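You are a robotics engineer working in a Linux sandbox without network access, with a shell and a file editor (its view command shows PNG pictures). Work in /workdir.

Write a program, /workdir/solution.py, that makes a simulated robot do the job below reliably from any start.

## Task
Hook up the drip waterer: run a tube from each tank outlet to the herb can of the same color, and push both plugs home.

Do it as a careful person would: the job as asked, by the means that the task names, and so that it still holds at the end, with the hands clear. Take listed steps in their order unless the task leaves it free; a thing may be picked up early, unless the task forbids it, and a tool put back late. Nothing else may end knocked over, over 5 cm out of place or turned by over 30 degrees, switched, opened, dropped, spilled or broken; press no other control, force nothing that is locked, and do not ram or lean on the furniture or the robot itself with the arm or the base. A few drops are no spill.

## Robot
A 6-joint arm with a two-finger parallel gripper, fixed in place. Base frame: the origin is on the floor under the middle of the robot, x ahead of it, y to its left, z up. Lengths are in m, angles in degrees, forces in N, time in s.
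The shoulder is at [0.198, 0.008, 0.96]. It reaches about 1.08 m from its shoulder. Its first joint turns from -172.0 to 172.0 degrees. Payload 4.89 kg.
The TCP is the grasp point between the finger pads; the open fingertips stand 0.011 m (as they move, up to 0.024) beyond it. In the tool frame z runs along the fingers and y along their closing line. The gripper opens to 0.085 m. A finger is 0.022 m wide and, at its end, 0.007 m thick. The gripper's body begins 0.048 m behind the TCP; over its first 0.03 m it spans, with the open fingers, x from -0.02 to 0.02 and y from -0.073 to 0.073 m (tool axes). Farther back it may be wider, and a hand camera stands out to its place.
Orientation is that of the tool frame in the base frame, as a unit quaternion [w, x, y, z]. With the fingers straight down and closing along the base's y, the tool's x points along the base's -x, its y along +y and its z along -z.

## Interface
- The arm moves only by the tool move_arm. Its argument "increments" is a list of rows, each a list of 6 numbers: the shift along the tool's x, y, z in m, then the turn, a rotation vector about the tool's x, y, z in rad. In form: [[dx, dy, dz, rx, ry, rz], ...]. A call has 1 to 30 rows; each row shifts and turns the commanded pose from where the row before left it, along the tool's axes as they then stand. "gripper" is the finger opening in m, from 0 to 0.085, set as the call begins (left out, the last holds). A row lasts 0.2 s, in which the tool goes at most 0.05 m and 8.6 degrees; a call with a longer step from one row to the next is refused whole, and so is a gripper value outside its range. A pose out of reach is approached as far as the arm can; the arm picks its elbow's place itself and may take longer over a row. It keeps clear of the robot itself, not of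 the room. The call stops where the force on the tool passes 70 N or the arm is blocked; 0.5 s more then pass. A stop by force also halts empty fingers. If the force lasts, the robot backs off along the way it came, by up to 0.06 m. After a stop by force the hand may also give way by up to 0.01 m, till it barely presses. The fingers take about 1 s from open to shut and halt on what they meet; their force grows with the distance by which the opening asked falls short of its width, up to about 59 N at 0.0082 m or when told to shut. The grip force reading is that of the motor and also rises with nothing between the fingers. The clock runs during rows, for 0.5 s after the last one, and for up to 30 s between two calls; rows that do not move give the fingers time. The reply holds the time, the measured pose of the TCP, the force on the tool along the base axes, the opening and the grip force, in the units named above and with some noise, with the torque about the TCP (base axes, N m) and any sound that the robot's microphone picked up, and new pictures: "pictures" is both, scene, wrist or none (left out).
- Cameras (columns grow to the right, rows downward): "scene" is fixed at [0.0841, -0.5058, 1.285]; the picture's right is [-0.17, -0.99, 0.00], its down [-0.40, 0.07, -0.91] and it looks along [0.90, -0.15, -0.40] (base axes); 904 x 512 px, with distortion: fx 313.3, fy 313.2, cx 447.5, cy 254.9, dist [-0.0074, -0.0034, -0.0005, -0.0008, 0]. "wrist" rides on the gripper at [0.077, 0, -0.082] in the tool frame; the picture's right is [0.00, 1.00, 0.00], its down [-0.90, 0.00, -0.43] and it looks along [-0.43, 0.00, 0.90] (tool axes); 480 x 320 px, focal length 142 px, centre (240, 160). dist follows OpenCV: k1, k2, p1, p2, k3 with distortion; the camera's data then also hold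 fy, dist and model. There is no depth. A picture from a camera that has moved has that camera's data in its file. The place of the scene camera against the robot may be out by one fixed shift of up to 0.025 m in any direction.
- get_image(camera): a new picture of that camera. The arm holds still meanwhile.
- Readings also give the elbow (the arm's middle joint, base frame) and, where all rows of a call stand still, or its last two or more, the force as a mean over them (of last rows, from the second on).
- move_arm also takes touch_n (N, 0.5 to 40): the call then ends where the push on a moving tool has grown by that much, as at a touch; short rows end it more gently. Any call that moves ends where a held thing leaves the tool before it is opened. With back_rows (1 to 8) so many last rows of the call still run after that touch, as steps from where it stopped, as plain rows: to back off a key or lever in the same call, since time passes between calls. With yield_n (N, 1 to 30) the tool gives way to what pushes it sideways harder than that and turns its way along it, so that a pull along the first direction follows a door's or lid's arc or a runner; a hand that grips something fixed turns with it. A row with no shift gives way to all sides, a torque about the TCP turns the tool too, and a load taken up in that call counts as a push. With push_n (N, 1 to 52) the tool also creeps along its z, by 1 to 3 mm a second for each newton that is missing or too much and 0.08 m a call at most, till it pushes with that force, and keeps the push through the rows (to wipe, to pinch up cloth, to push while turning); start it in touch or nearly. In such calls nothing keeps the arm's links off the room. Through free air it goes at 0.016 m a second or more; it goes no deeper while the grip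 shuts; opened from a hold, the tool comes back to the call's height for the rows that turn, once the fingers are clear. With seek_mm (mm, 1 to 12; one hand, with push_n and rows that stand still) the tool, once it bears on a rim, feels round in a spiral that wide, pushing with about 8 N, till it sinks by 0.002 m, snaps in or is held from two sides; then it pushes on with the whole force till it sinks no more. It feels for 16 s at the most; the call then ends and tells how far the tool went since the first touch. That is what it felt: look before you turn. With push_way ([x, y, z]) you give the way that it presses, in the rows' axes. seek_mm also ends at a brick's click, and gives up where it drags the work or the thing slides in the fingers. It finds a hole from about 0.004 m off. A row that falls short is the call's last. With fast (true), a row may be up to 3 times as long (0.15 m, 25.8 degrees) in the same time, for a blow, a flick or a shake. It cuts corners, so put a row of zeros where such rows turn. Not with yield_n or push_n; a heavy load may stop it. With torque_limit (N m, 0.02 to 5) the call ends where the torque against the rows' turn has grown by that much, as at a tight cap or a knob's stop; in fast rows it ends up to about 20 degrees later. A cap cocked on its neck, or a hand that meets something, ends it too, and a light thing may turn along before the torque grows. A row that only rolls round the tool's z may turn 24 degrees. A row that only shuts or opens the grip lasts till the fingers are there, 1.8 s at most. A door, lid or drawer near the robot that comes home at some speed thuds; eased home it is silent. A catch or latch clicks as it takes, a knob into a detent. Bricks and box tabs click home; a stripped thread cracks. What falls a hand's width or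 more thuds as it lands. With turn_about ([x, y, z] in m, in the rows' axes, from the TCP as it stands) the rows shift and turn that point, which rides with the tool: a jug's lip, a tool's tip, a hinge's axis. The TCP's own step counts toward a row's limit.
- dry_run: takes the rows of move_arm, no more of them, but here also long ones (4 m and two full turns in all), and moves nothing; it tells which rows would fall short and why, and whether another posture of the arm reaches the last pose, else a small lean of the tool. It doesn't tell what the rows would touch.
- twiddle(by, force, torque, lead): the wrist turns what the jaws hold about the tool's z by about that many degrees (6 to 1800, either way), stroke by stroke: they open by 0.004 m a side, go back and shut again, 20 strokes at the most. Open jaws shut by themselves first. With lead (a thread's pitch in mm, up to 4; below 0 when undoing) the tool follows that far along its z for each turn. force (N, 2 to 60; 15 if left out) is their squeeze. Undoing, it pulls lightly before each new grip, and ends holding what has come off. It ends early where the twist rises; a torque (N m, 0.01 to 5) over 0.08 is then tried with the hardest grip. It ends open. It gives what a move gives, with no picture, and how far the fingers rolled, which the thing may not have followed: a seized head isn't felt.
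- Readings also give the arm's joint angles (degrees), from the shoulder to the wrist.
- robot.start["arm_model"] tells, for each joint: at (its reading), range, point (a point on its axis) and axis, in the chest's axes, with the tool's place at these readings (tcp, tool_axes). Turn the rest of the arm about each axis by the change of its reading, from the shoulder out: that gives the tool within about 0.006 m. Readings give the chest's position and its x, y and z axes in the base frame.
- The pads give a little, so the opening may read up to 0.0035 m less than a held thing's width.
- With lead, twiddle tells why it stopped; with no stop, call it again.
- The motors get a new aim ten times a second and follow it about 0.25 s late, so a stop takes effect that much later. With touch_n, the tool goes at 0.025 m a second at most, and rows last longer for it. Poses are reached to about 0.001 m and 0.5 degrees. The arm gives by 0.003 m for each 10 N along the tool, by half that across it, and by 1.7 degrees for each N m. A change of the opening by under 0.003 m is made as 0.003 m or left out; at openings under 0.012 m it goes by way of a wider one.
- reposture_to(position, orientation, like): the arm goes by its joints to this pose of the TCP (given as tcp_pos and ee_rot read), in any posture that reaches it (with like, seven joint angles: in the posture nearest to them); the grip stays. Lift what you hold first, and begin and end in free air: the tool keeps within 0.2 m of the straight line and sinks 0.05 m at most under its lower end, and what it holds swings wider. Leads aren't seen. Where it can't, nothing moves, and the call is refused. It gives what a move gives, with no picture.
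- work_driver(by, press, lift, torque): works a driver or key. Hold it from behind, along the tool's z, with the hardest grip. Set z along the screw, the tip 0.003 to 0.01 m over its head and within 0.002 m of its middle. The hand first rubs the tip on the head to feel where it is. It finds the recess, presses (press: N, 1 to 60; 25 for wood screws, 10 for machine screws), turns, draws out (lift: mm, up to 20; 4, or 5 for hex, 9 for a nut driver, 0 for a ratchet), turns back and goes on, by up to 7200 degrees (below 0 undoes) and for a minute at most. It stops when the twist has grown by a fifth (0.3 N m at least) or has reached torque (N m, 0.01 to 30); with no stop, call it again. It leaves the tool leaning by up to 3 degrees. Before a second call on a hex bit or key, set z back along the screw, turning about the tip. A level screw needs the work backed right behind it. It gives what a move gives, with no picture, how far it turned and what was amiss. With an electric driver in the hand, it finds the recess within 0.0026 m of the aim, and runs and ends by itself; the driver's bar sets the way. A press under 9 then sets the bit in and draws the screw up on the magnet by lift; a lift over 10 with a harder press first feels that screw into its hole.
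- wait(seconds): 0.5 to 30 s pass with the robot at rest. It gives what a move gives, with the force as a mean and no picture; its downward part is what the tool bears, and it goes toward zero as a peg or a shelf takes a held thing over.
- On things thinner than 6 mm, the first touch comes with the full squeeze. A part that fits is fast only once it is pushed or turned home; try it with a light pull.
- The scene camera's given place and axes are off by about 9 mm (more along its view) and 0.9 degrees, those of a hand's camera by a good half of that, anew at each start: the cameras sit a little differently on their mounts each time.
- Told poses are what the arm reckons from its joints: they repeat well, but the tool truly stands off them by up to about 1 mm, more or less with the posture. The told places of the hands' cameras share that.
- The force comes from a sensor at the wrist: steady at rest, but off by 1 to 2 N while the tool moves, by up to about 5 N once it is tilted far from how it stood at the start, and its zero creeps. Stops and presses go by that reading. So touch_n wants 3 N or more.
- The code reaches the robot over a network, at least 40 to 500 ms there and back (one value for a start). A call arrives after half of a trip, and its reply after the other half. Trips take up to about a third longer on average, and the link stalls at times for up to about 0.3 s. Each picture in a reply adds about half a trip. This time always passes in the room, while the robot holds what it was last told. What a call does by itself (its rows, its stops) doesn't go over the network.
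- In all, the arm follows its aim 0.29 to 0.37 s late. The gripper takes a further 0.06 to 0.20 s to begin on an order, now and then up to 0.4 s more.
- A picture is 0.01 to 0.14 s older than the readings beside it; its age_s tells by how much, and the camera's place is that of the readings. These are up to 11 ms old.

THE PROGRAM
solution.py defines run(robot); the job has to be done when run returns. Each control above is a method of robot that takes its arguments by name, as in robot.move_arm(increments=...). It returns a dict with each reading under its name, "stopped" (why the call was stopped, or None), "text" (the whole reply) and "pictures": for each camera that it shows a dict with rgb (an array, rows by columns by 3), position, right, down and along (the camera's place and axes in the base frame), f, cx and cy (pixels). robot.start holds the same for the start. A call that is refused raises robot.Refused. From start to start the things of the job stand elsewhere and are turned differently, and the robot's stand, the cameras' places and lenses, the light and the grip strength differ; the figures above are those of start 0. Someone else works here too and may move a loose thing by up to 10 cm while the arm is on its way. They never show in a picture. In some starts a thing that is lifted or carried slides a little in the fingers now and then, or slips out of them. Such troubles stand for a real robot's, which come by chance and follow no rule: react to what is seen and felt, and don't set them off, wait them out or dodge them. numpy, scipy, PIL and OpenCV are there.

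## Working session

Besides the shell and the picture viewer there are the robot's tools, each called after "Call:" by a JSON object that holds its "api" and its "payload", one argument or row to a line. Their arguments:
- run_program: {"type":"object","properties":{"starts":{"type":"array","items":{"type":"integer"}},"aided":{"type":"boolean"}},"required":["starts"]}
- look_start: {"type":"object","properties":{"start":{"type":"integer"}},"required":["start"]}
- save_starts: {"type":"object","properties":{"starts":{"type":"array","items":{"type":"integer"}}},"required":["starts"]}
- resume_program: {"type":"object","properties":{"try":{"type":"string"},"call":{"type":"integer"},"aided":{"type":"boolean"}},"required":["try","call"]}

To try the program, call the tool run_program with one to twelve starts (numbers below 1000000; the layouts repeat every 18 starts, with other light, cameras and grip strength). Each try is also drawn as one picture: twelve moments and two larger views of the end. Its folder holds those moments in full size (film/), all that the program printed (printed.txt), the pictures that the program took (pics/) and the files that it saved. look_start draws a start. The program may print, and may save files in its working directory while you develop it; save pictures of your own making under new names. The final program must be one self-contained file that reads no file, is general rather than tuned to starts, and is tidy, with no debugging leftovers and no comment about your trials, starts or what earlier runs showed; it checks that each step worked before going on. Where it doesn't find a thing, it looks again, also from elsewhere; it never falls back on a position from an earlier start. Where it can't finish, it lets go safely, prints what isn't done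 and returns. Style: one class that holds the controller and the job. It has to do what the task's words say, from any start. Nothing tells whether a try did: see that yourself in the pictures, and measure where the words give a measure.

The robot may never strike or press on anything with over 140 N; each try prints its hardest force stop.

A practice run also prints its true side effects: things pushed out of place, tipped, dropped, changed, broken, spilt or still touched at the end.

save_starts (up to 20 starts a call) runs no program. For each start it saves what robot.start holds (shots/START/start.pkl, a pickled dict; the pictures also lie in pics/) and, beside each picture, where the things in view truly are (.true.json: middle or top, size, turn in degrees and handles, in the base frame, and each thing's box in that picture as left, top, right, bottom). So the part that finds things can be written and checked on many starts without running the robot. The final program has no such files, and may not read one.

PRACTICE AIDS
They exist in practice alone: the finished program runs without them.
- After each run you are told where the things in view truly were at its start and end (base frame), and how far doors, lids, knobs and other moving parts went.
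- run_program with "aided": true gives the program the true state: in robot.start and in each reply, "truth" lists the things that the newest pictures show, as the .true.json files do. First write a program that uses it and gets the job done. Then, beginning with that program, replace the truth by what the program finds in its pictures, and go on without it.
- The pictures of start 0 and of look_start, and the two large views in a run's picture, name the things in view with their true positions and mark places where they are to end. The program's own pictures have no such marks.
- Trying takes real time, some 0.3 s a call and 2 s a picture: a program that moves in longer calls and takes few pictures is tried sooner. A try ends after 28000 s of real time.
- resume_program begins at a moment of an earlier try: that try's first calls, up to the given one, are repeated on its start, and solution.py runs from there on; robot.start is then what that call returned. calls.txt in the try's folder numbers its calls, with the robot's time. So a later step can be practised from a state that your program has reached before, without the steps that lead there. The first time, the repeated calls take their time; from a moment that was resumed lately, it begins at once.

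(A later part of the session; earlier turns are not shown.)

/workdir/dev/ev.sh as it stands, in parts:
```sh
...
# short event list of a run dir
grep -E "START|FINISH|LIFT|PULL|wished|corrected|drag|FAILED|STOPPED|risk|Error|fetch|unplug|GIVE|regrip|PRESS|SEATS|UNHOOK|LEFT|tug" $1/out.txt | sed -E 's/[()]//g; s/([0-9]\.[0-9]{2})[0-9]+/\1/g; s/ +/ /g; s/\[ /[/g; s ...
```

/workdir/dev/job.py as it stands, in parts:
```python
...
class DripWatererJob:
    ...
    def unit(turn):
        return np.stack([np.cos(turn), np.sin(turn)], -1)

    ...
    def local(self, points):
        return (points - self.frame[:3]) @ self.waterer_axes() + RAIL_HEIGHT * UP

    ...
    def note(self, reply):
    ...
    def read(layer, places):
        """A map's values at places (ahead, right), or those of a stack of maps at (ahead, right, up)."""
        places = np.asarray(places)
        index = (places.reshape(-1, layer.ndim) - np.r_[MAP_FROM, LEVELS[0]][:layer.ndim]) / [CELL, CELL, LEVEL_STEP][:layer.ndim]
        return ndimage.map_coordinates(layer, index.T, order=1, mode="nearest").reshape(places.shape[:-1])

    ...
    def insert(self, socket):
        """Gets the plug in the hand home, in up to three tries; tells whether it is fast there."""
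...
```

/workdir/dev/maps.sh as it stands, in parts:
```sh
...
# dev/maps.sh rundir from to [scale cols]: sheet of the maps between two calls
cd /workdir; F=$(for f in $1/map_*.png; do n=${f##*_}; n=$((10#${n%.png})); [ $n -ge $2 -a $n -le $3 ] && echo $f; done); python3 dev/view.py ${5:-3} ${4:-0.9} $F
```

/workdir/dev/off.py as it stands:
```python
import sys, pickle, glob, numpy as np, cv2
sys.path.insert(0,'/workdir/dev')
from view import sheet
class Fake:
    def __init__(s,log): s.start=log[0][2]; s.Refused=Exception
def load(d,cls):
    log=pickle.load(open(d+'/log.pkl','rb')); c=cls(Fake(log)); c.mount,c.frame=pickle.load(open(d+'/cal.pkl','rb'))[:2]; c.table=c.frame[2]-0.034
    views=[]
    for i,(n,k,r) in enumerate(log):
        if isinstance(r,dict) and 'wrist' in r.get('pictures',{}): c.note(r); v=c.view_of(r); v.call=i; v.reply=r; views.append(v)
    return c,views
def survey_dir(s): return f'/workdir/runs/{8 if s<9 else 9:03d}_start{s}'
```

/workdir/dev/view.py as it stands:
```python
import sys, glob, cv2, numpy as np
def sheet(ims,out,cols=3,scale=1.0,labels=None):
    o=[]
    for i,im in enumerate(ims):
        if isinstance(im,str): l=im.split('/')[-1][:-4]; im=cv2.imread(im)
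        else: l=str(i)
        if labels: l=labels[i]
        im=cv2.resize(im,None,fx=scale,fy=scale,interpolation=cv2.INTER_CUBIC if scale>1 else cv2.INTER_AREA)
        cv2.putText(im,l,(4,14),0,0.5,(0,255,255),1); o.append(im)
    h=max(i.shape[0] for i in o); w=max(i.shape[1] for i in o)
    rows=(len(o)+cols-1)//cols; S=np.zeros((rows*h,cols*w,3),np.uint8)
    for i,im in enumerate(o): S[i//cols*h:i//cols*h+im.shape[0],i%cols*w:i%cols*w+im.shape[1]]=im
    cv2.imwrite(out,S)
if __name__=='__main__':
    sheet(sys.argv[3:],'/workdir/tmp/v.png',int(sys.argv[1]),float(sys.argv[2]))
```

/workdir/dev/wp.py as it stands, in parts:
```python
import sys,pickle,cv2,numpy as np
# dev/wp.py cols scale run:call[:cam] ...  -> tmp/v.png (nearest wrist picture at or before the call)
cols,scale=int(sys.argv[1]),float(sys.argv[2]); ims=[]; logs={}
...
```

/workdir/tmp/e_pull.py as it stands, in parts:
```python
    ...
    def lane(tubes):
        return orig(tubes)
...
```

Call:
{"api": "run_program", "payload": {
  "starts": [38,39,42,45,47,51],
  "aided": true
}}

```text
start 38: the program ran to its end; ended at 1528 s after 501 calls; force stops 0; side effects: none; picture: runs/030_start38/film.png
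truly, at the start (base frame, m): drip tube middle [0.735, -0.123, 0.742]; tube plug middle [0.787, -0.217, 0.747], turned -162.0 degrees; tube plug middle [0.749, -0.229, 0.747], turned -162.0 degrees; drip tube middle [0.55, -0.234, 0.743]; tube plug middle [0.655, -0.254, 0.747], turned -111.0 degrees; tube plug middle [0.641, -0.291, 0.747], turned -111.0 degrees; drip tube middle [0.356, -0.27, 0.743]; tube plug middle [0.447, -0.326, 0.748], turned -132.0 degrees; tube plug middle [0.421, -0.356, 0.747], turned -132.0 degrees; drip tube middle [0.455, -0.324, 0.743]; tube plug middle [0.52, -0.41, 0.747], turned -153.0 degrees; tube plug middle [0.484, -0.428, 0.747], turned -153.0 degrees; drip tube middle [0.321, -0.401, 0.743]; tube plug middle [0.411, -0.459, 0.747], turned -134.0 degrees; tube plug middle [0.383, -0.488, 0.747], turned -134.0 degrees; drip tube middle [0.273, -0.501, 0.743]
truly, at the end (base frame, m): drip tube middle [0.52, -0.221, 0.743]; tube plug middle [0.349, -0.245, 0.748], turned 89.0 degrees; tube plug middle [0.64, -0.097, 0.748], turned -21.0 degrees; drip tube middle [0.565, -0.36, 0.826]; tube plug middle [0.667, -0.422, 0.898], turned -135.0 degrees; tube plug middle [0.506, -0.441, 0.774], turned -136.0 degrees; drip tube middle [0.476, -0.433, 0.844]; tube plug middle [0.531, -0.557, 0.898], turned -135.0 degrees; tube plug middle [0.551, -0.396, 0.774], turned -134.0 degrees; drip tube middle [0.382, -0.525, 0.842]; tube plug middle [0.441, -0.648, 0.898], turned -135.0 degrees; tube plug middle [0.46, -0.487, 0.774], turned -134.0 degrees; drip tube middle [0.363, -0.4, 0.746]; tube plug middle [0.229, -0.508, 0.748], turned -34.0 degrees; tube plug middle [0.537, -0.387, 0.748], turned 90.0 degrees; drip tube middle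 [0.466, -0.47, 0.835]
", line 1575, in hook_up_all
    self.checkpoint()
    ~~~~~~~~~~~~~~~^^
  File "solution.py", line 1633, in checkpoint
    pickle.dump(state, open(f'state_{n:03d}.pkl', 'wb'))
    ~~~~~~~~~~~^^^^^^^^^^^^^^^^^^^^^^^^^^^^^^^^^^^^^^^^^
AttributeError: Can't get local object 'experiment.<locals>.lane'

start 39: the program ran to its end; ended at 1440 s after 510 calls; force stops 0; side effects: none; picture: runs/030_start39/film.png
truly, at the start (base frame, m): drip tube middle [0.572, -0.274, 0.743]; tube plug middle [0.642, -0.355, 0.747], turned -150.0 degrees; tube plug middle [0.608, -0.375, 0.747], turned -150.0 degrees; drip tube middle [0.47, -0.283, 0.743]; tube plug middle [0.53, -0.372, 0.747], turned -156.0 degrees; tube plug middle [0.493, -0.388, 0.747], turned -156.0 degrees; drip tube middle [0.426, -0.414, 0.743]; tube plug middle [0.52, -0.464, 0.747], turned -128.0 degrees; tube plug middle [0.496, -0.496, 0.747], turned -128.0 degrees; drip tube middle [0.359, -0.457, 0.743]; tube plug middle [0.436, -0.532, 0.747], turned -145.0 degrees; tube plug middle [0.404, -0.555, 0.747], turned -145.0 degrees; drip tube middle [0.29, -0.492, 0.743]; tube plug middle [0.339, -0.588, 0.747], turned -164.0 degrees; tube plug middle [0.3, -0.599, 0.747], turned -164.0 degrees; drip tube middle [0.164, -0.605, 0.743]
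truly, at the end (base frame, m): drip tube middle [0.494, -0.485, 0.842]; tube plug middle [0.551, -0.608, 0.898], turned -135.0 degrees; tube plug middle [0.57, -0.447, 0.774], turned -134.0 degrees; drip tube middle [0.556, -0.434, 0.838]; tube plug middle [0.641, -0.518, 0.898], turned -135.0 degrees; tube plug middle [0.526, -0.492, 0.774], turned -135.0 degrees; drip tube middle [0.417, -0.588, 0.836]; tube plug middle [0.461, -0.699, 0.898], turned -136.0 degrees; tube plug middle [0.48, -0.538, 0.774], turned -134.0 degrees; drip tube middle [0.382, -0.283, 0.695]; tube plug middle [0.356, -0.278, 0.54], turned -12.0 degrees; tube plug middle [0.523, -0.301, 0.748], turned -88.0 degrees; drip tube middle [0.471, -0.505, 0.844]; tube plug middle [0.435, -0.583, 0.774], turned -136.0 degrees; tube plug middle [0.596, -0.563, 0.898], turned -136.0 degrees; drip tube middle [0.302, -0.669, 0.831]
", line 1575, in hook_up_all
    self.checkpoint()
    ~~~~~~~~~~~~~~~^^
  File "solution.py", line 1633, in checkpoint
    pickle.dump(state, open(f'state_{n:03d}.pkl', 'wb'))
    ~~~~~~~~~~~^^^^^^^^^^^^^^^^^^^^^^^^^^^^^^^^^^^^^^^^^
AttributeError: Can't get local object 'experiment.<locals>.lane'

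start 42: the program ran to its end; ended at 1549 s after 453 calls; force stops 0; side effects: none; picture: runs/030_start42/film.png
truly, at the start (base frame, m): drip tube middle [0.69, -0.241, 0.743]; tube plug middle [0.783, -0.295, 0.747], turned -131.0 degrees; tube plug middle [0.757, -0.325, 0.747], turned -131.0 degrees; drip tube middle [0.557, -0.264, 0.743]; tube plug middle [0.625, -0.347, 0.747], turned -151.0 degrees; tube plug middle [0.59, -0.366, 0.747], turned -151.0 degrees; drip tube middle [0.497, -0.344, 0.743]; tube plug middle [0.577, -0.415, 0.747], turned -142.0 degrees; tube plug middle [0.546, -0.439, 0.747], turned -142.0 degrees; drip tube middle [0.436, -0.405, 0.743]; tube plug middle [0.508, -0.484, 0.747], turned -149.0 degrees; tube plug middle [0.474, -0.505, 0.747], turned -149.0 degrees; drip tube middle [0.325, -0.416, 0.743]; tube plug middle [0.386, -0.504, 0.747], turned -156.0 degrees; tube plug middle [0.349, -0.52, 0.747], turned -156.0 degrees; drip tube middle [0.304, -0.515, 0.743]
truly, at the end (base frame, m): drip tube middle [0.563, -0.415, 0.842]; tube plug middle [0.641, -0.377, 0.774], turned -134.0 degrees; drip tube middle [0.473, -0.505, 0.842]; tube plug middle [0.551, -0.467, 0.774], turned -134.0 degrees; drip tube middle [0.57, -0.433, 0.832]; tube plug middle [0.506, -0.512, 0.774], turned -135.0 degrees; drip tube middle [0.384, -0.6, 0.838]; tube plug middle [0.46, -0.558, 0.774], turned -134.0 degrees; drip tube middle [0.624, -0.372, 0.847]; tube plug middle [0.596, -0.422, 0.774], turned -136.0 degrees; tube plug middle [0.711, -0.447, 0.898], turned -134.0 degrees; drip tube middle [0.437, -0.281, 0.745]; tube plug middle [0.584, -0.222, 0.749], turned -76.0 degrees; tube plug middle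 [0.384, -0.428, 0.749], turned 162.0 degrees; drip tube middle [0.242, -0.574, 0.746]; tube plug middle [0.399, -0.602, 0.748], turned -115.0 degrees
", line 1575, in hook_up_all
    self.checkpoint()
    ~~~~~~~~~~~~~~~^^
  File "solution.py", line 1633, in checkpoint
    pickle.dump(state, open(f'state_{n:03d}.pkl', 'wb'))
    ~~~~~~~~~~~^^^^^^^^^^^^^^^^^^^^^^^^^^^^^^^^^^^^^^^^^
AttributeError: Can't get local object 'experiment.<locals>.lane'

start 45: the program ran to its end; ended at 1544 s after 501 calls; force stops 0; side effects: none; picture: runs/030_start45/film.png
truly, at the start (base frame, m): drip tube middle [0.032, 0.841, 0.743]; tube plug middle [0.134, 0.874, 0.747], turned -83.0 degrees; tube plug middle [0.139, 0.834, 0.747], turned -83.0 degrees; drip tube middle [0.102, 0.694, 0.743]; tube plug middle [0.186, 0.76, 0.747], turned -63.0 degrees; tube plug middle [0.204, 0.725, 0.747], turned -63.0 degrees; drip tube middle [0.148, 0.628, 0.743]; tube plug middle [0.237, 0.688, 0.747], turned -67.0 degrees; tube plug middle [0.253, 0.651, 0.747], turned -67.0 degrees; drip tube middle [0.256, 0.568, 0.743]; tube plug middle [0.325, 0.651, 0.747], turned -51.0 degrees; tube plug middle [0.35, 0.62, 0.747], turned -51.0 degrees; drip tube middle [0.311, 0.478, 0.743]; tube plug middle [0.385, 0.556, 0.747], turned -54.0 degrees; tube plug middle [0.409, 0.523, 0.747], turned -54.0 degrees; drip tube middle [0.421, 0.417, 0.743]
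truly, at the end (base frame, m): drip tube middle [0.28, 0.714, 0.839]; tube plug middle [0.396, 0.763, 0.898], turned -46.0 degrees; tube plug middle [0.236, 0.783, 0.774], turned -44.0 degrees; drip tube middle [0.225, 0.77, 0.84]; tube plug middle [0.306, 0.853, 0.898], turned -45.0 degrees; tube plug middle [0.28, 0.737, 0.774], turned -45.0 degrees; drip tube middle [0.455, 0.525, 0.843]; tube plug middle [0.577, 0.582, 0.898], turned -45.0 degrees; tube plug middle [0.416, 0.601, 0.774], turned -44.0 degrees; drip tube middle [0.209, 0.602, 0.745]; tube plug middle [0.091, 0.713, 0.748], turned -130.0 degrees; tube plug middle [0.206, 0.442, 0.749], turned -12.0 degrees; drip tube middle [0.389, 0.612, 0.833]; tube plug middle [0.326, 0.692, 0.774], turned -44.0 degrees; tube plug middle [0.487, 0.672, 0.898], turned -45.0 degrees; drip tube middle [0.302, 0.687, 0.841]
", line 1575, in hook_up_all
    self.checkpoint()
    ~~~~~~~~~~~~~~~^^
  File "solution.py", line 1633, in checkpoint
    pickle.dump(state, open(f'state_{n:03d}.pkl', 'wb'))
    ~~~~~~~~~~~^^^^^^^^^^^^^^^^^^^^^^^^^^^^^^^^^^^^^^^^^
AttributeError: Can't get local object 'experiment.<locals>.lane'

start 47: the program ran to its end; ended at 1391 s after 471 calls; force stops 0; side effects: none; picture: runs/030_start47/film.png
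truly, at the start (base frame, m): drip tube middle [0.659, 0.286, 0.743]; tube plug middle [0.743, 0.353, 0.747], turned -62.0 degrees; tube plug middle [0.762, 0.317, 0.747], turned -62.0 degrees; drip tube middle [0.583, 0.174, 0.743]; tube plug middle [0.687, 0.201, 0.747], turned -86.0 degrees; tube plug middle [0.69, 0.162, 0.747], turned -86.0 degrees; drip tube middle [0.566, 0.093, 0.743]; tube plug middle [0.672, 0.112, 0.747], turned -91.0 degrees; tube plug middle [0.671, 0.072, 0.747], turned -91.0 degrees; drip tube middle [0.597, -0.029, 0.743]; tube plug middle [0.701, 0.0, 0.747], turned -85.0 degrees; tube plug middle [0.704, -0.04, 0.747], turned -85.0 degrees; drip tube middle [0.565, -0.095, 0.743]; tube plug middle [0.671, -0.084, 0.747], turned -94.0 degrees; tube plug middle [0.668, -0.124, 0.747], turned -94.0 degrees; drip tube middle [0.574, -0.179, 0.743]
truly, at the end (base frame, m): drip tube middle [0.693, 0.104, 0.84]; drip tube middle [0.701, 0.186, 0.84]; tube plug middle [0.72, 0.123, 0.774], turned -91.0 degrees; tube plug middle [0.82, -0.069, 0.898], turned -91.0 degrees; tube plug middle [0.72, 0.059, 0.774], turned -89.0 degrees; drip tube middle [0.605, -0.033, 0.743]; tube plug middle [0.694, 0.024, 0.748], turned -67.0 degrees; tube plug middle [0.705, 0.001, 0.748], turned -59.0 degrees; drip tube middle [0.687, -0.16, 0.83]; drip tube middle [0.591, 0.155, 0.745]; tube plug middle [0.559, -0.02, 0.752], turned 175.0 degrees; tube plug middle [0.565, 0.329, 0.749], turned 6.0 degrees
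", line 1575, in hook_up_all
    self.checkpoint()
    ~~~~~~~~~~~~~~~^^
  File "solution.py", line 1633, in checkpoint
    pickle.dump(state, open(f'state_{n:03d}.pkl', 'wb'))
    ~~~~~~~~~~~^^^^^^^^^^^^^^^^^^^^^^^^^^^^^^^^^^^^^^^^^
AttributeError: Can't get local object 'experiment.<locals>.lane'

start 51: the program ran to its end; ended at 1566 s after 499 calls; force stops 0; side effects: none; picture: runs/030_start51/film.png
truly, at the start (base frame, m): drip tube middle [0.48, 0.03, 0.743]; tube plug middle [0.585, 0.053, 0.747], turned -88.0 degrees; tube plug middle [0.586, 0.013, 0.747], turned -88.0 degrees; drip tube middle [0.599, -0.026, 0.743]; tube plug middle [0.695, 0.022, 0.747], turned -74.0 degrees; tube plug middle [0.706, -0.017, 0.747], turned -74.0 degrees; drip tube middle [0.542, -0.116, 0.743]; tube plug middle [0.641, -0.074, 0.747], turned -78.0 degrees; tube plug middle [0.649, -0.113, 0.747], turned -78.0 degrees; drip tube middle [0.597, -0.187, 0.743]; tube plug middle [0.701, -0.162, 0.747], turned -88.0 degrees; tube plug middle [0.703, -0.202, 0.747], turned -88.0 degrees; drip tube middle [0.573, -0.29, 0.743]; tube plug middle [0.678, -0.267, 0.747], turned -88.0 degrees; tube plug middle [0.679, -0.306, 0.747], turned -88.0 degrees; drip tube middle [0.567, -0.384, 0.743]
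truly, at the end (base frame, m): drip tube middle [0.685, -0.017, 0.838]; tube plug middle [0.72, -0.077, 0.774], turned -91.0 degrees; drip tube middle [0.704, -0.223, 0.838]; tube plug middle [0.82, -0.269, 0.898], turned -91.0 degrees; drip tube middle [0.572, -0.133, 0.746]; tube plug middle [0.568, -0.306, 0.748], turned 11.0 degrees; tube plug middle [0.672, 0.011, 0.748], turned 142.0 degrees; tube plug middle [0.72, -0.205, 0.774], turned -91.0 degrees; drip tube middle [0.544, -0.434, 0.745]; tube plug middle [0.568, -0.588, 0.749], turned 29.0 degrees; tube plug middle [0.66, -0.327, 0.748], turned 122.0 degrees; drip tube middle [0.702, -0.368, 0.833]; tube plug middle [0.72, -0.269, 0.774], turned -89.0 degrees; tube plug middle [0.82, -0.397, 0.898], turned -90.0 degrees; drip tube middle [0.693, -0.252, 0.841]; tube plug middle [0.72, -0.333, 0.774], turned -91.0 degrees
", line 1575, in hook_up_all
    self.checkpoint()
    ~~~~~~~~~~~~~~~^^
  File "solution.py", line 1633, in checkpoint
    pickle.dump(state, open(f'state_{n:03d}.pkl', 'wb'))
    ~~~~~~~~~~~^^^^^^^^^^^^^^^^^^^^^^^^^^^^^^^^^^^^^^^^^
AttributeError: Can't get local object 'experiment.<locals>.lane'
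```

```bash
cd /workdir && cat > tmp/pulls.py <<'EOF'
import sys; sys.path.insert(0,'dev')
from off import *; from job import *
import re
np.set_printoptions(precision=3,suppress=True,linewidth=200)
ims=[];tops=[]
for d in sorted(glob.glob(sys.argv[1])):
    log=pickle.load(open(d+'/log.pkl','rb')); j=DripWatererJob(Fake(log)); j.mount,j.frame=pickle.load(open(d+'/cal.pkl','rb'))[:2]
    L=open(d+'/out.txt').read().split('\n'); maps=sorted(int(f[-7:-4]) for f in glob.glob(d+'/map_*.png'))
    for i,l in enumerate(L):
        if 'XPULL' in l:
            nxt=[x for x in L[i+1:i+12]]
            top=[x for x in nxt if ' TOP2 ' in x]; lane=[x for x in nxt if ' lane ' in x]
            if not top: print(d,l,'no top'); continue
            c=int(top[0][1:top[0].index(']')]); pose=np.array([float(x) for x in top[0][top[0].index('[',2)+1:-1].split()])
            out=[]
            for cc in (c,c+1,c+2):
                r=log[cc][2]
                if not r.get('pictures'): continue
                j.note(r); P=[j.local(np.array(t['centre'])) for t in r.get('truth',[]) if t['name']=='tube plug']
                h=j.local(j.pos); yaw=-(np.arctan2(j.axes[1,1],j.axes[0,1])-np.pi/2-j.frame[3])
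                B=[p for p in P if 0.04<p[2]<h[2]-0.1 and p[0]<-0.03 and np.linalg.norm((p-h)[:2])<0.25]
                out+=[np.array([(b-h)[:2]@j.unit(yaw),(b-h)[:2]@j.unit(yaw+np.pi/2),(b-h)[2]]) for b in B[:1]]
            print(d[-2:],c,l[l.index('side'):],lane[0][6:],*out)
            m=[x for x in maps if x>c]
            if m:
                im=cv2.imread(f'{d}/map_{m[0]:03d}.png')[60:]; cv2.putText(im,f'{d[-2:]}@{c}',(3,22),0,.8,(0,0,255),2); ims.append(cv2.resize(im,None,fx=.6,fy=.6))
while len(ims)%4: ims.append(ims[0]*0)
cv2.imwrite('tmp/v.png',np.vstack([np.hstack(ims[i:i+4]) for i in range(0,len(ims),4)]))
EOF
python3 tmp/pulls.py 'runs/030_start*'
```

```text
38 359 side -1.0 flipped False 0.0 lane -0.04 -0.34 [-0.094  0.002 -0.349] [-0.068  0.002 -0.352]
38 417 side 1.0 flipped False 0.034 lane -0.06 0.24 [-0.064  0.011 -0.336] [-0.05   0.015 -0.338]
38 455 side -1.0 flipped False 0.0 lane -0.06 0.24 [-0.084 -0.01  -0.348] [-0.071 -0.019 -0.349]
38 494 side 0 flipped False 0.0 lane -0.04 -0.34 [-0.082 -0.    -0.345] [-0.064  0.027 -0.346]
39 371 side -1.0 flipped False 0.038 lane 0.06 -0.24 [-0.069  0.01  -0.32 ] [-0.046  0.023 -0.321]
39 427 side 1.0 flipped False 0.0 lane 0.14 -0.16
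39 464 side 0 flipped False 0.0 lane 0.14 -0.16
39 502 side 1.0 flipped False 0.0 lane 0.14 -0.16
42 358 side -1.0 flipped False 0.0 lane 0.14 -0.16
42 386 side -1.0 flipped True 0.0 lane 0.14 -0.16
42 418 side -1.0 flipped False 0.0 lane 0.08 0.38
42 446 side 1.0 flipped True 0.0 lane 0.04 -0.26
45 409 side -1.0 flipped False 0.066 lane 0.06 -0.24 [-0.047 -0.007 -0.301] [-0.037 -0.019 -0.3  ]
45 437 side -1.0 flipped False 0.0 lane 0.06 -0.24 [-0.086  0.025 -0.343] [-0.076 -0.01  -0.347]
45 465 side -1.0 flipped False 0.066 lane 0.06 -0.24 [-0.05   0.004 -0.291] [-0.052 -0.02  -0.29 ]
45 493 side -1.0 flipped False 0.0 lane 0.06 -0.24 [-0.084  0.017 -0.349] [-0.067 -0.011 -0.35 ]
47 382 side -1.0 flipped False 0.0 lane 0.08 0.38
47 409 side 1.0 flipped False 0.0 lane 0.08 0.38
47 437 side 1.0 flipped True 0.0 lane 0.08 0.38
47 464 side -1.0 flipped True 0.0 lane -0.04 -0.34
51 382 side 1.0 flipped False 0.046 lane -0.28 0.02 [-0.053 -0.009 -0.314] [-0.045 -0.007 -0.314]
51 408 side 1.0 flipped False 0.066 lane 0.08 0.38 [-0.05   0.003 -0.287] [-0.046 -0.013 -0.287]
51 465 side 0 flipped False 0.0 lane 0.08 0.38 [-0.085  0.004 -0.332] [-0.072  0.003 -0.334]
51 492 side -1.0 flipped True 0.0 lane -0.2 0.1 [ 0.038 -0.004 -0.342] [ 0.099  0.026 -0.34 ]
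```

```bash
cd /workdir && cat dev/build.sh && wc -l dev/parts/*.py && ls runs | tail -30
```

```text
#!/bin/bash
cd /workdir && cat dev/parts/*.py dev/tail_dev.py > dev/job.py && python3 -m py_compile dev/job.py && cp dev/job.py solution.py
  133 dev/parts/00_head.py
  116 dev/parts/10_motion.py
   39 dev/parts/20_camera.py
  203 dev/parts/30_survey.py
  334 dev/parts/40_table.py
  295 dev/parts/50_plan.py
  345 dev/parts/60_act.py
  135 dev/parts/70_job.py
 1600 total
025_start21
025_start22
025_start25
025_start28
025_start30
025_start31
025_start32
025_start34
025_start35
026_start32
027_start32
028_start25
029_start36
029_start37
029_start40
029_start41
029_start43
029_start44
029_start46
029_start48
029_start49
029_start50
029_start52
029_start53
030_start38
030_start39
030_start42
030_start45
030_start47
030_start51
```

```bash
cd /workdir && cat dev/parts/00_head.py dev/parts/10_motion.py
```

```text
"""Hooks up the drip waterer: one tube from each herb can to the tank outlet of the same colour.

Places on the waterer are given as (ahead, right, up): from the table top under the middle of the cans' row of
sockets, as seen by someone who faces the sockets. A hand pose is (ahead, right, up, turn, tilt, roll): the middle and
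heading of a plug between the fingertips, how far the hand leans back from it, and how far it is rolled about it.
"""
from types import SimpleNamespace as Rec

import cv2
import numpy as np
from scipy import ndimage
from scipy.optimize import least_squares, linear_sum_assignment
from scipy.spatial import cKDTree
from scipy.spatial.distance import cdist
from scipy.spatial.transform import Rotation

rad = np.radians
UP = np.array([0.0, 0.0, 1.0])
STILL = [0.0] * 6
AHEAD, RIGHT, HEIGHT, TURN, TILT, ROLL = range(6)

# The waterer. Sockets 0 to 6 are those of the cans, 7 to 13 those of the tank, each row from left to right.
SOCKETS = 7
PITCH = 0.064
RAIL_HEIGHT, RAIL_HALF = 0.034, 0.232
TANK_RISE, TANK_SETBACK = 0.124, 0.100
BODY = [((0, -RAIL_HALF, 0), (0.1, RAIL_HALF, 0.056)), ((0.012, -0.225, 0), (0.1, 0.225, 0.125)),
        ((TANK_SETBACK, -0.24, 0), (0.22, 0.24, 0.2))]
RING_OUTER, RING_INNER, RING_HOLE = 0.0143, 0.0078, 0.003

# The tubes and their plugs.
TUBE_LENGTH, TUBE_RADIUS = 0.345, 0.0025
PLUG_RADIUS = 0.0075
PLUG_HALF, PLUG_NOSE, PLUG_BODY = 0.022, 0.0113, (-0.0142, 0.0108)

# The hand and its ways.
FINGER_HALF, FINGER_THICKNESS, FINGER_REACH = 0.011, 0.007, 0.0235
HOVER, STANDOFF = 0.035, 0.02
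AISLE = -0.15
GIVE = 0.0003

# The tubes that are hooked up stand out from the waterer as arcs, which can catch on a knuckle or behind a finger.
ARC_FRONT, ARC_TOP = -0.125, 0.18
SNAGS = np.array([[0, -0.055, -0.078], [0, 0.055, -0.078], [0, 0, 0.015]])

# The table and the map of its top. Its true height is measured; the usual one only aims the first look.
USUAL_HEIGHT = 0.75
TABLE_FRONT, TABLE_LEFT, TABLE_RIGHT = -0.283, -0.40, 0.45
CELL = 0.0015
MAP_FROM, MAP_TO = np.array([-0.39, -0.51]), np.array([0.16, 0.51])
LEVEL_STEP = 0.003
LEVELS = TUBE_RADIUS + LEVEL_STEP * np.arange(22)

# Tracing tubes: the length of a step, and the cost of leaving a plug without a partner.
STRIDE = 0.004
ALONE = 35


class DripWatererJob:
    def __init__(self, robot):
        self.robot = robot
        self.mount = np.zeros(6)
        self.frame = None
        self.outlet_of = {}
        self.filled = set()
        self.pose = None
        self.strangers = []
        self.flanks = {-1, 1}
        self.in_vain = 0
        self.last_can = None
        self.setbacks = []
        self.snaps = self.pops = 0
        self.puzzled = self.shut = False
        self.note(robot.start)
        self.arm = self.measure_arm(robot.start)

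    # Geometry

    @staticmethod
    def heading(yaw):
        return np.array([np.cos(yaw), np.sin(yaw), 0.0])

    @staticmethod
    def unit(turn):
        return np.stack([np.cos(turn), np.sin(turn)], -1)

    @staticmethod
    def wrap(angle):
        return (angle + np.pi) % (2 * np.pi) - np.pi

    def leaning(self, yaw, tilt):
        """The tool's axes when it faces along yaw with the fingertips tilted forward."""
        z = self.heading(yaw) * np.sin(tilt) - UP * np.cos(tilt)
        y = self.heading(yaw + np.pi / 2)
        return np.column_stack([np.cross(y, z), y, z])

    def waterer_axes(self):
        return np.column_stack([self.heading(self.frame[3]), self.heading(self.frame[3] - np.pi / 2), UP])

    def spot(self, ahead, right, up):
        place = np.stack(np.broadcast_arrays(ahead, right, up - RAIL_HEIGHT), -1)
        return self.frame[:3] + place @ self.waterer_axes().T

    def local(self, points):
        return (points - self.frame[:3]) @ self.waterer_axes() + RAIL_HEIGHT * UP

    def sockets(self, frame=None):
        x, y, z, yaw, pitch, setback, rise = self.frame if frame is None else frame
        steps = np.arange(SOCKETS) - SOCKETS // 2
        rail = np.array([x, y, z]) + steps[:, None] * pitch * self.heading(yaw - np.pi / 2)
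        return np.concatenate([rail, rail + setback * self.heading(yaw) + rise * UP])

    def seat(self, socket):
        """Where the middle of a plug is when it is home in this socket."""
        return self.local(self.sockets()[socket]) - [PLUG_NOSE, 0, 0]

    def tool_at(self, pose):
        """The TCP's place and the tool's axes for a hand pose. The fingers clear the table and the socket's face."""
        ahead, right, up, turn, tilt, roll = pose
        yaw = self.frame[3] - turn
        axes = self.leaning(yaw, tilt)
        tip = ((PLUG_NOSE - 0.0045 - FINGER_HALF * np.cos(tilt)) * self.heading(yaw)
               + (0.0015 + FINGER_HALF * np.sin(tilt) - PLUG_RADIUS) * UP)
        rolled = Rotation.from_rotvec(roll * self.heading(yaw)).as_matrix()
        return self.spot(ahead, right, up) + rolled @ (tip - FINGER_REACH * axes[:, 2]), rolled @ axes

    @staticmethod
    def changed(pose, **values):
        pose = np.array(pose, float)
        for name, value in values.items():
            pose[("ahead", "right", "up", "turn", "tilt", "roll").index(name)] = value
        return pose

    # Moving the arm

    def note(self, reply):
        w, x, y, z = reply["ee_rot"]
        self.pos = np.array(reply["tcp_pos"], float)
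        self.axes = Rotation.from_quat([x, y, z, w]).as_matrix()
        self.force = np.array(reply["force"] if reply.get("stopped") else reply.get("mean force", reply["force"]), float)
        self.moment = np.array(reply["moment"], float)
        self.gap = reply["finger_gap"]
        self.snaps += (reply.get("heard") or "").count("snap")
        self.pops += (reply.get("heard") or "").count("pop")
        return reply

    @staticmethod
    def measure_arm(start):
        model = start["arm_model"]
        point, axis = np.array(model["point"]), np.array(model["axis"])

        def across(a, b):
            return np.linalg.norm(np.cross(point[b] - point[a], axis[1]))

        return Rec(base=start["chest position"] + point[0], length=across(1, 3) + across(3, 4),
                   offset=(point[5] - point[0]) @ axis[1], wrist=abs((point[6] - point[5]) @ axis[5]),
                   hand=(model["tcp"] - point[5]) @ axis[6])

    def posture(self, pos, axes):
        """The first joint's angle for this tool pose, and how much of the arm's length is left to spare."""
        wrist = pos - self.arm.hand * axes[:, 2] - self.arm.base
        pan = np.arctan2(wrist[1], wrist[0]) - np.arcsin(min(self.arm.offset / np.hypot(*wrist[:2]), 1.0))
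        normal = self.heading(pan + np.pi / 2)
        link = np.cross(axes[:, 2], normal)
        stretch = wrist - self.arm.offset * normal - self.arm.wrist * link / np.linalg.norm(link)
        return pan, self.arm.length - np.linalg.norm(stretch)

    def turn_range(self, pose):
        pan, _ = self.posture(*self.tool_at(pose))
        return self.wrap(self.frame[3] - pan) + rad(np.array([-160, 160]))

    def reachable(self, pose, spare=0.012):
        least, most = self.turn_range(pose)
        return self.posture(*self.tool_at(pose))[1] > spare and least < pose[TURN] < most

    def within_reach(self, pose):
        inward = self.local(self.arm.base)[:2] - pose[:2]
        pose = np.array(pose, float)
        for _ in range(30):
            if self.posture(*self.tool_at(pose))[1] > 0.012:
                break
            pose[:2] += 0.01 * inward / np.linalg.norm(inward)
        return pose

    def run_rows(self, rows, pictures="none", **options):
        if "gripper" in options:
            self.shut = options["gripper"] == 0
        while True:
            part, rows = rows[:30], rows[30:]
            reply = self.note(self.robot.move_arm(increments=part, pictures="none" if rows else pictures, **options))
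            if reply["stopped"] or not rows:
                return reply

    def rows_through(self, stations, step):
        rows, pos, axes = [], self.pos, self.axes
        for next_pos, next_axes in stations:
            shift, turn = next_pos - pos, Rotation.from_matrix(axes.T @ next_axes).as_rotvec()
            count = max(1, int(np.ceil(max(np.linalg.norm(shift) / step, np.linalg.norm(turn) / rad(8.4)))))
            for i in range(count):
                facing = axes @ Rotation.from_rotvec(turn * i / count).as_matrix()
                rows.append((np.r_[facing.T @ shift, turn] / count).tolist())
            pos, axes = next_pos, next_axes
        return rows

    def move(self, pos, axes, step=0.04, rest=0, **options):
        return self.run_rows(self.rows_through([(pos, axes)], step) + [STILL] * rest, **options)

    def travel(self, *poses, step=0.03, rest=0, **options):
        """Takes the hand through these poses, slowly where it may get caught; after a stop, self.pose is where it got to."""
        path = [self.pose]
        for pose in poses:
            change = pose - path[-1]
            count = int(np.ceil(max(np.linalg.norm(change[:3]) / step, np.linalg.norm(change[3:]) / rad(7), 1e-6)))
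            path += list(np.linspace(path[-1], pose, count + 1)[1:])
        stations = [self.tool_at(pose) for pose in path]
        if any(self.depth_in_arcs(pose) > 0 for pose in path):
            options.setdefault("touch_n", 15)
        reply = self.run_rows(self.rows_through(stations[1:], 0.048) + [STILL] * rest, **options)
        self.pose = path[-1]
        if reply["stopped"]:
            nearest = np.argmin([np.linalg.norm(pos - self.pos) + 0.05 * np.linalg.norm(axes - self.axes)
                                 for pos, axes in stations])
            self.pose = path[nearest] + np.r_[(self.pos - stations[nearest][0]) @ self.waterer_axes(), 0, 0, 0]
            self.say("STOPPED", self.pose, self.force, reply["stopped"][:60])
        return reply

    def nudge(self, shift, rows=1, rest=0, **options):
        """Shifts the commanded pose by (ahead, right, up), whatever the load on the hand."""
        row = np.r_[self.axes.T @ self.waterer_axes() @ shift / rows, 0, 0, 0].tolist()
        self.pose = self.pose + np.r_[shift, 0, 0, 0]
        return self.run_rows([row] * rows + [STILL] * rest, **options)

    def load_since(self, idle):
        return (self.force - idle) @ self.waterer_axes()

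    def ease(self, idle, keep=0.0):
        """Gives way to the load on the hand, till no more than this push ahead is left."""
        self.run_rows([STILL] * 2)
        for _ in range(5):
            load = self.load_since(idle)
            load[AHEAD] = min(load[AHEAD] + keep, 0)
            if np.linalg.norm(load) < 3:
                break
            self.nudge(load * GIVE, rows=2, rest=2)
        self.pose = self.pose + np.r_[(self.pos - self.tool_at(self.pose)[0]) @ self.waterer_axes(), 0, 0, 0]

    def set_fingers(self, opening, **options):
        return self.run_rows([STILL] * 4, gripper=opening, **options)
```

```bash
cd /workdir && cat dev/parts/20_camera.py dev/parts/30_survey.py
```

```text
    # Cameras

    def view_of(self, reply, camera="wrist"):
        picture = reply["pictures"][camera]
        axes = Rotation.from_matrix(np.column_stack([picture[name] for name in ("right", "down", "along")]))
        return Rec(rgb=np.float32(picture["rgb"]), told_pos=np.array(picture["position"], float),
                   told_axes=axes.as_matrix(), f=picture["f"], centre=np.array([picture["cx"], picture["cy"]]),
                   on_hand=camera == "wrist")

    def look_from(self, pos, axes):
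        return self.view_after(self.move(pos, axes, rest=2, pictures="wrist"))

    def view_after(self, reply):
        if "wrist" not in reply.get("pictures", {}):
            reply = self.robot.get_image(camera="wrist")
        return self.view_of(reply)

    def camera(self, view, mount=None):
        if not view.on_hand:
            return view.told_pos, view.told_axes
        mount = self.mount if mount is None else mount
        return view.told_pos + view.told_axes @ mount[:3], view.told_axes @ Rotation.from_rotvec(mount[3:6]).as_matrix()

    def project(self, view, points, mount=None):
        pos, axes = self.camera(view, mount)
        local = (points - pos) @ axes
        return view.centre + view.f * local[..., :2] / np.maximum(local[..., 2:], 1e-4)

    def on_level(self, view, pixels, height):
        pos, axes = self.camera(view)
        flat = (np.asarray(pixels, float) - view.centre) / view.f
        ray = np.concatenate([flat, np.ones_like(flat[..., :1])], -1) @ axes.T
        return pos + ray * ((height - pos[2]) / np.minimum(ray[..., 2:], -1e-3))

    def sample(self, view, points, image=None, outside=0.0):
        pixels = np.float32(np.clip(self.project(view, points), -1e4, 1e4))
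        return cv2.remap(view.rgb if image is None else image, pixels[..., 0], pixels[..., 1], cv2.INTER_LINEAR,
                         borderMode=cv2.BORDER_CONSTANT, borderValue=(outside,) * 3)

    # Finding the waterer

    @staticmethod
    def teal(rgb):
        hue, sat, val = cv2.split(cv2.cvtColor(np.float32(rgb) / 255, cv2.COLOR_RGB2HSV))
        return (hue > 155) & (hue < 192) & (sat > 0.25) & (val > 0.2)

    def teal_spots(self, view, height):
        count, _, stats, middles = cv2.connectedComponentsWithStats(np.uint8(self.teal(view.rgb)))
        spots = self.on_level(view, middles[1:], height)
        pos, _ = self.camera(view)
        area = stats[1:, cv2.CC_STAT_AREA] * np.sum((spots - pos) ** 2, 1) / view.f ** 2
        keep = (stats[1:, cv2.CC_STAT_AREA] >= 4) & (area > 5e-5) & (area < 4e-3) & (np.hypot(*spots[:, :2].T) < 1.2)
        return spots[keep]

    @staticmethod
    def densest(spots, reach=0.33):
        near = np.linalg.norm(spots[:, None] - spots[None], axis=2) < reach
        middle = spots[near[np.argmax(near.sum(1))]].mean(0)
        return spots[np.linalg.norm(spots - middle, axis=1) < reach + 0.05]

    def plug_level(self, views, middle):
        xs = np.arange(-0.4, 0.4, 0.004)
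        grid = np.stack([*np.meshgrid(xs + middle[0], xs + middle[1]), np.zeros((len(xs),) * 2)], -1)
        masks = [np.float32(self.teal(v.rgb)) for v in views]
        levels = np.arange(middle[2] - 0.15, middle[2] + 0.15, 0.002)
        scores = []
        for level in levels:
            a, b = (self.sample(v, grid + level * UP, m) for v, m in zip(views, masks))
            scores.append((a * b).sum() / np.sqrt((a * a).sum() * (b * b).sum() + 1e-9))
        return levels[np.argmax(scores)], max(scores)

    def ring_candidates(self, view, middle, yaw, height):
        side, depth = np.meshgrid(np.arange(-0.42, 0.42, 0.002), np.arange(-0.08, 0.24, 0.002))
        grid = middle * [1, 1, 0] + height * UP + depth[..., None] * self.heading(yaw) + side[..., None] * self.heading(yaw + np.pi / 2)
        best = np.zeros(side.shape, np.float32)
        for facing in yaw + rad(np.array([-24, -8, 8, 24])):
            left = self.heading(facing + np.pi / 2)
            def circle(radius, count):
                return np.stack([self.sample(view, grid + radius * (np.cos(a) * left + np.sin(a) * UP))
                                 for a in np.arange(count) * 2 * np.pi / count])
            paint = circle(0.011, 10)
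            face = np.concatenate([circle(0.0175, 10), circle(0.0045, 4)])
            contrast = np.linalg.norm(paint.mean(0) - face.mean(0), axis=-1)
            spread = np.sqrt(paint.var(0).sum(-1) + face.var(0).sum(-1))
            best = np.maximum(best, contrast / (spread + 8))
        peaks = (best == ndimage.maximum_filter(best, 11)) & (best > 0.45)
        order = np.argsort(-best[peaks])[:40]
        return grid[peaks][order], best[peaks][order]

    def fit_row(self, points, weights, yaw):
        best = (0, None, None, 0)
        steps = np.arange(SOCKETS) - SOCKETS // 2
        for a in points:
            for b in points:
                apart = np.linalg.norm(b - a)
                n = round(apart / PITCH)
                facing = np.arctan2(*(b - a)[1::-1]) + np.pi / 2
                if not 2 <= n < SOCKETS or abs(apart / n - PITCH) > 0.004 or abs(self.wrap(facing - yaw)) > rad(50):
                    continue
                for first in range(SOCKETS - n):
                    row = a + (steps - steps[first])[:, None] * (b - a) / n
                    miss = np.linalg.norm(row[:, None] - points[None], axis=2)
                    hit = miss.min(1) < 0.007
                    score = np.minimum(weights[miss.argmin(1)], 1.0)[hit].sum()
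                    if score > best[0]:
                        best = (score, row.mean(0), facing, hit.sum())
        return best[1:]

    def find_ring(self, view, guess, reach):
        cell = 0.0005
        half = int(0.0185 / cell)
        ticks = np.arange(-half - int(reach / cell), half + int(reach / cell) + 1) * cell
        right = self.heading(self.frame[3] - np.pi / 2)
        grid = guess + ticks[None, :, None] * right + ticks[:, None, None] * UP
        patch = self.sample(view, grid)
        radius = np.hypot(*np.mgrid[-half:half + 1, -half:half + 1]) * cell
        window = np.float32((radius < half * cell) & (radius > RING_HOLE + 0.001))
        window /= window.sum()
        ring = np.clip((RING_OUTER - radius) / 0.0015 + 0.5, 0, 1) * np.clip((radius - RING_INNER) / 0.0015 + 0.5, 0, 1)
        ring -= (ring * window).sum()
        ring /= np.sqrt((ring ** 2 * window).sum())
        def slide(image, kernel):
            return cv2.filter2D(image, -1, np.float32(kernel))[half:-half, half:-half]
        match = (slide(patch, ring * window) ** 2).sum(-1)
        variance = (slide(patch ** 2, window) - slide(patch, window) ** 2).sum(-1)
        score = match / (variance + 20)
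        i, j = np.unravel_index(np.argmax(score), score.shape)
        if min(i, j) == 0 or max(i, j) == len(score) - 1:
            return None
        def vertex(a, b, c):
            return 0.5 * (a - c) / (a - 2 * b + c)
        offset = np.array([vertex(*score[i, j - 1:j + 2]), vertex(*score[i - 1:i + 2, j])]) * cell
        place = grid[i + half, j + half] + offset[0] * right + offset[1] * UP
        cut = patch[i:i + 2 * half + 1, j:j + 2 * half + 1]
        return Rec(place=place, pixel=self.project(view, place), score=float(score[i, j]),
                   paint=np.median(cut[(radius > 0.009) & (radius < 0.013)], 0), face=np.median(cut[(radius > 0.016) & (window > 0)], 0))

    def rings_in(self, view, reach, least=0.55):
        found = {}
        size = np.array(view.rgb.shape[1::-1])
        for index, guess in enumerate(self.sockets()):
            pixel = self.project(view, guess)
            if np.all(pixel > 12) and np.all(pixel < size - 12):
                ring = self.find_ring(view, guess, reach)
                if ring and ring.score > least:
                    found[index] = ring
        return found

    def adjust(self, views, reach):
        """Fits the hand camera's mount and the waterer's place to the rings in these views; gives the misfit in pixels."""
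        seen = [self.rings_in(view, reach) for view in views]
        if sum(map(len, seen)) < 2 * SOCKETS:
            return np.inf
        model = np.array([PITCH, TANK_SETBACK, TANK_RISE])

        def misses(x):
            places = self.sockets(x[6:])
            return np.concatenate([(self.project(view, places[list(rings)], x[:6]) - [r.pixel for r in rings.values()]).ravel()
                                   for view, rings in zip(views, seen) if rings])

        def cost(x):
            return np.r_[misses(x) / 0.3, x[:3] / 0.006, x[3:6] / 0.012, (x[10:] - model) / [0.001, 0.004, 0.004]]

        fit = least_squares(cost, np.r_[self.mount, self.frame], loss="soft_l1", x_scale=0.001)
        self.mount, self.frame = fit.x[:6], fit.x[6:]
        self.say("adjust", [len(s) for s in seen], np.mean(np.abs(misses(fit.x))), self.mount * 1e3, self.frame)
        return np.mean(np.abs(misses(fit.x)))

    def match_colours(self, views):
        """Pairs each can with the tank outlet whose ring is painted most like its own; tells whether that is clear."""
        seen = [self.rings_in(view, 0.003, 0.4) for view in views]
        sightings = [sorted((rings[i] for rings in seen if i in rings), key=lambda ring: -ring.score)[:3]
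                     for i in range(2 * SOCKETS)]
        if not all(sightings):
            return False
        paint = np.array([np.median([np.log((ring.paint + 10) / (ring.face + 10)) for ring in rings], 0) for rings in sightings])
        cans, outlets = (row - row.mean(0) for row in (paint[:SOCKETS], paint[SOCKETS:]))
        unlike = np.sum((cans[:, None] / cans.std() - outlets[None] / outlets.std()) ** 2, -1)
        best = linear_sum_assignment(unlike)[1]
        self.outlet_of = {can: SOCKETS + int(outlet) for can, outlet in enumerate(best)}
        self.say("colours", self.outlet_of, np.sort(unlike, 1)[:, :2].T)
        paired = unlike[:, best]
        swap = paired + paired.T - paired.diagonal() - paired.diagonal()[:, None]
        return swap[~np.eye(SOCKETS, dtype=bool)].min() > 0.5

    def rough_places(self):
        """Where plugs seem to lie: first by the pictures at the start, then by looking round from where the hand stood."""
        pos = self.pos
        views = [self.view_of(self.robot.start, name) for name in ("scene", "wrist")]
        for turn in rad(np.array([0, -60, 60, 120, -120, 0])):
            spots = np.concatenate([self.teal_spots(view, USUAL_HEIGHT) for view in views])
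            if len(spots) >= 3:
                yield self.densest(spots).mean(0)
            views = [self.look_from(pos, self.leaning(np.arctan2(pos[1], pos[0]) / 2 + turn / 2, rad(40)))]

    def find_heap(self, middle):
        """Measures where the row of loose plugs lies; gives its middle and the heading that faces it, or None."""
        yaw = np.arctan2(middle[1], middle[0])
        views = [self.look_from(middle + side * self.heading(yaw + np.pi / 2) + 0.35 * UP, self.leaning(yaw, 0))
                 for side in (0.08, -0.08)]
        level, agreement = self.plug_level(views, middle)
        spots = np.concatenate([self.teal_spots(view, level) for view in views])
        self.say("heap", level, agreement, len(spots))
        if agreement < 0.3 or len(spots) < 6:
            return None
        spots = self.densest(spots)
        middle = spots.mean(0)
        across = np.linalg.svd((spots - middle)[:, :2])[2][1]
        across = across * np.sign(across @ middle[:2])
        return middle, np.arctan2(across[1], across[0])

    def measure_waterer(self, middle, yaw, back, aside, up):
        """Looks for the rings behind the loose plugs from this place, then measures them from nearer by."""
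        view = self.look_from(middle - back * self.heading(yaw) + aside * self.heading(yaw + np.pi / 2) + up * UP,
                              self.leaning(yaw, rad(30)))
        points, weights = self.ring_candidates(view, middle, yaw, middle[2] - PLUG_RADIUS + RAIL_HEIGHT)
        centre, facing, hits = self.fit_row(points, weights, yaw)
        self.say("row", centre, facing, hits)
        if hits < SOCKETS - 1:
            return False
        self.mount, self.frame = np.zeros(6), np.r_[centre, facing, PITCH, TANK_SETBACK, TANK_RISE]
        views = [view]
        for ahead, right, up, turn, tilt in [(-0.10, 0.0, 0.154, 0, 30), (-0.07, -0.14, 0.124, -25, 20),
                                             (-0.03, -0.13, 0.204, 15, 0), (-0.01, -0.10, 0.194, -10, 35),
                                             (-0.01, 0.10, 0.194, 10, 35), (-0.03, 0.13, 0.204, -15, 0),
                                             (-0.07, 0.14, 0.124, 25, 20), (-0.07, -0.07, 0.085, 0, 8),
                                             (-0.07, 0.07, 0.085, 0, 8)]:
            views.append(self.look_from(self.spot(ahead, right + aside / 3, up), self.leaning(facing + rad(turn), rad(tilt))))
        self.pose = np.array([AISLE, 0, 0.15, 0, rad(4), 0])
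        self.move(*self.tool_at(self.pose))
        return all(self.adjust(views, reach) < most for reach, most in ((0.012, 3), (0.006, 1), (0.003, 0.5))) and self.match_colours(views)

    def survey(self):
        """Finds the waterer and which outlet belongs to which can; tells whether that worked."""
        for place in self.rough_places():
            heap = self.find_heap(place)
            if heap and any(self.measure_waterer(*heap, *station)
                            for station in ((0.06, 0, 0.21), (0.04, 0.06, 0.17), (0.09, -0.06, 0.17))):
                return True
        self.frame = self.pose = None
        return False
```

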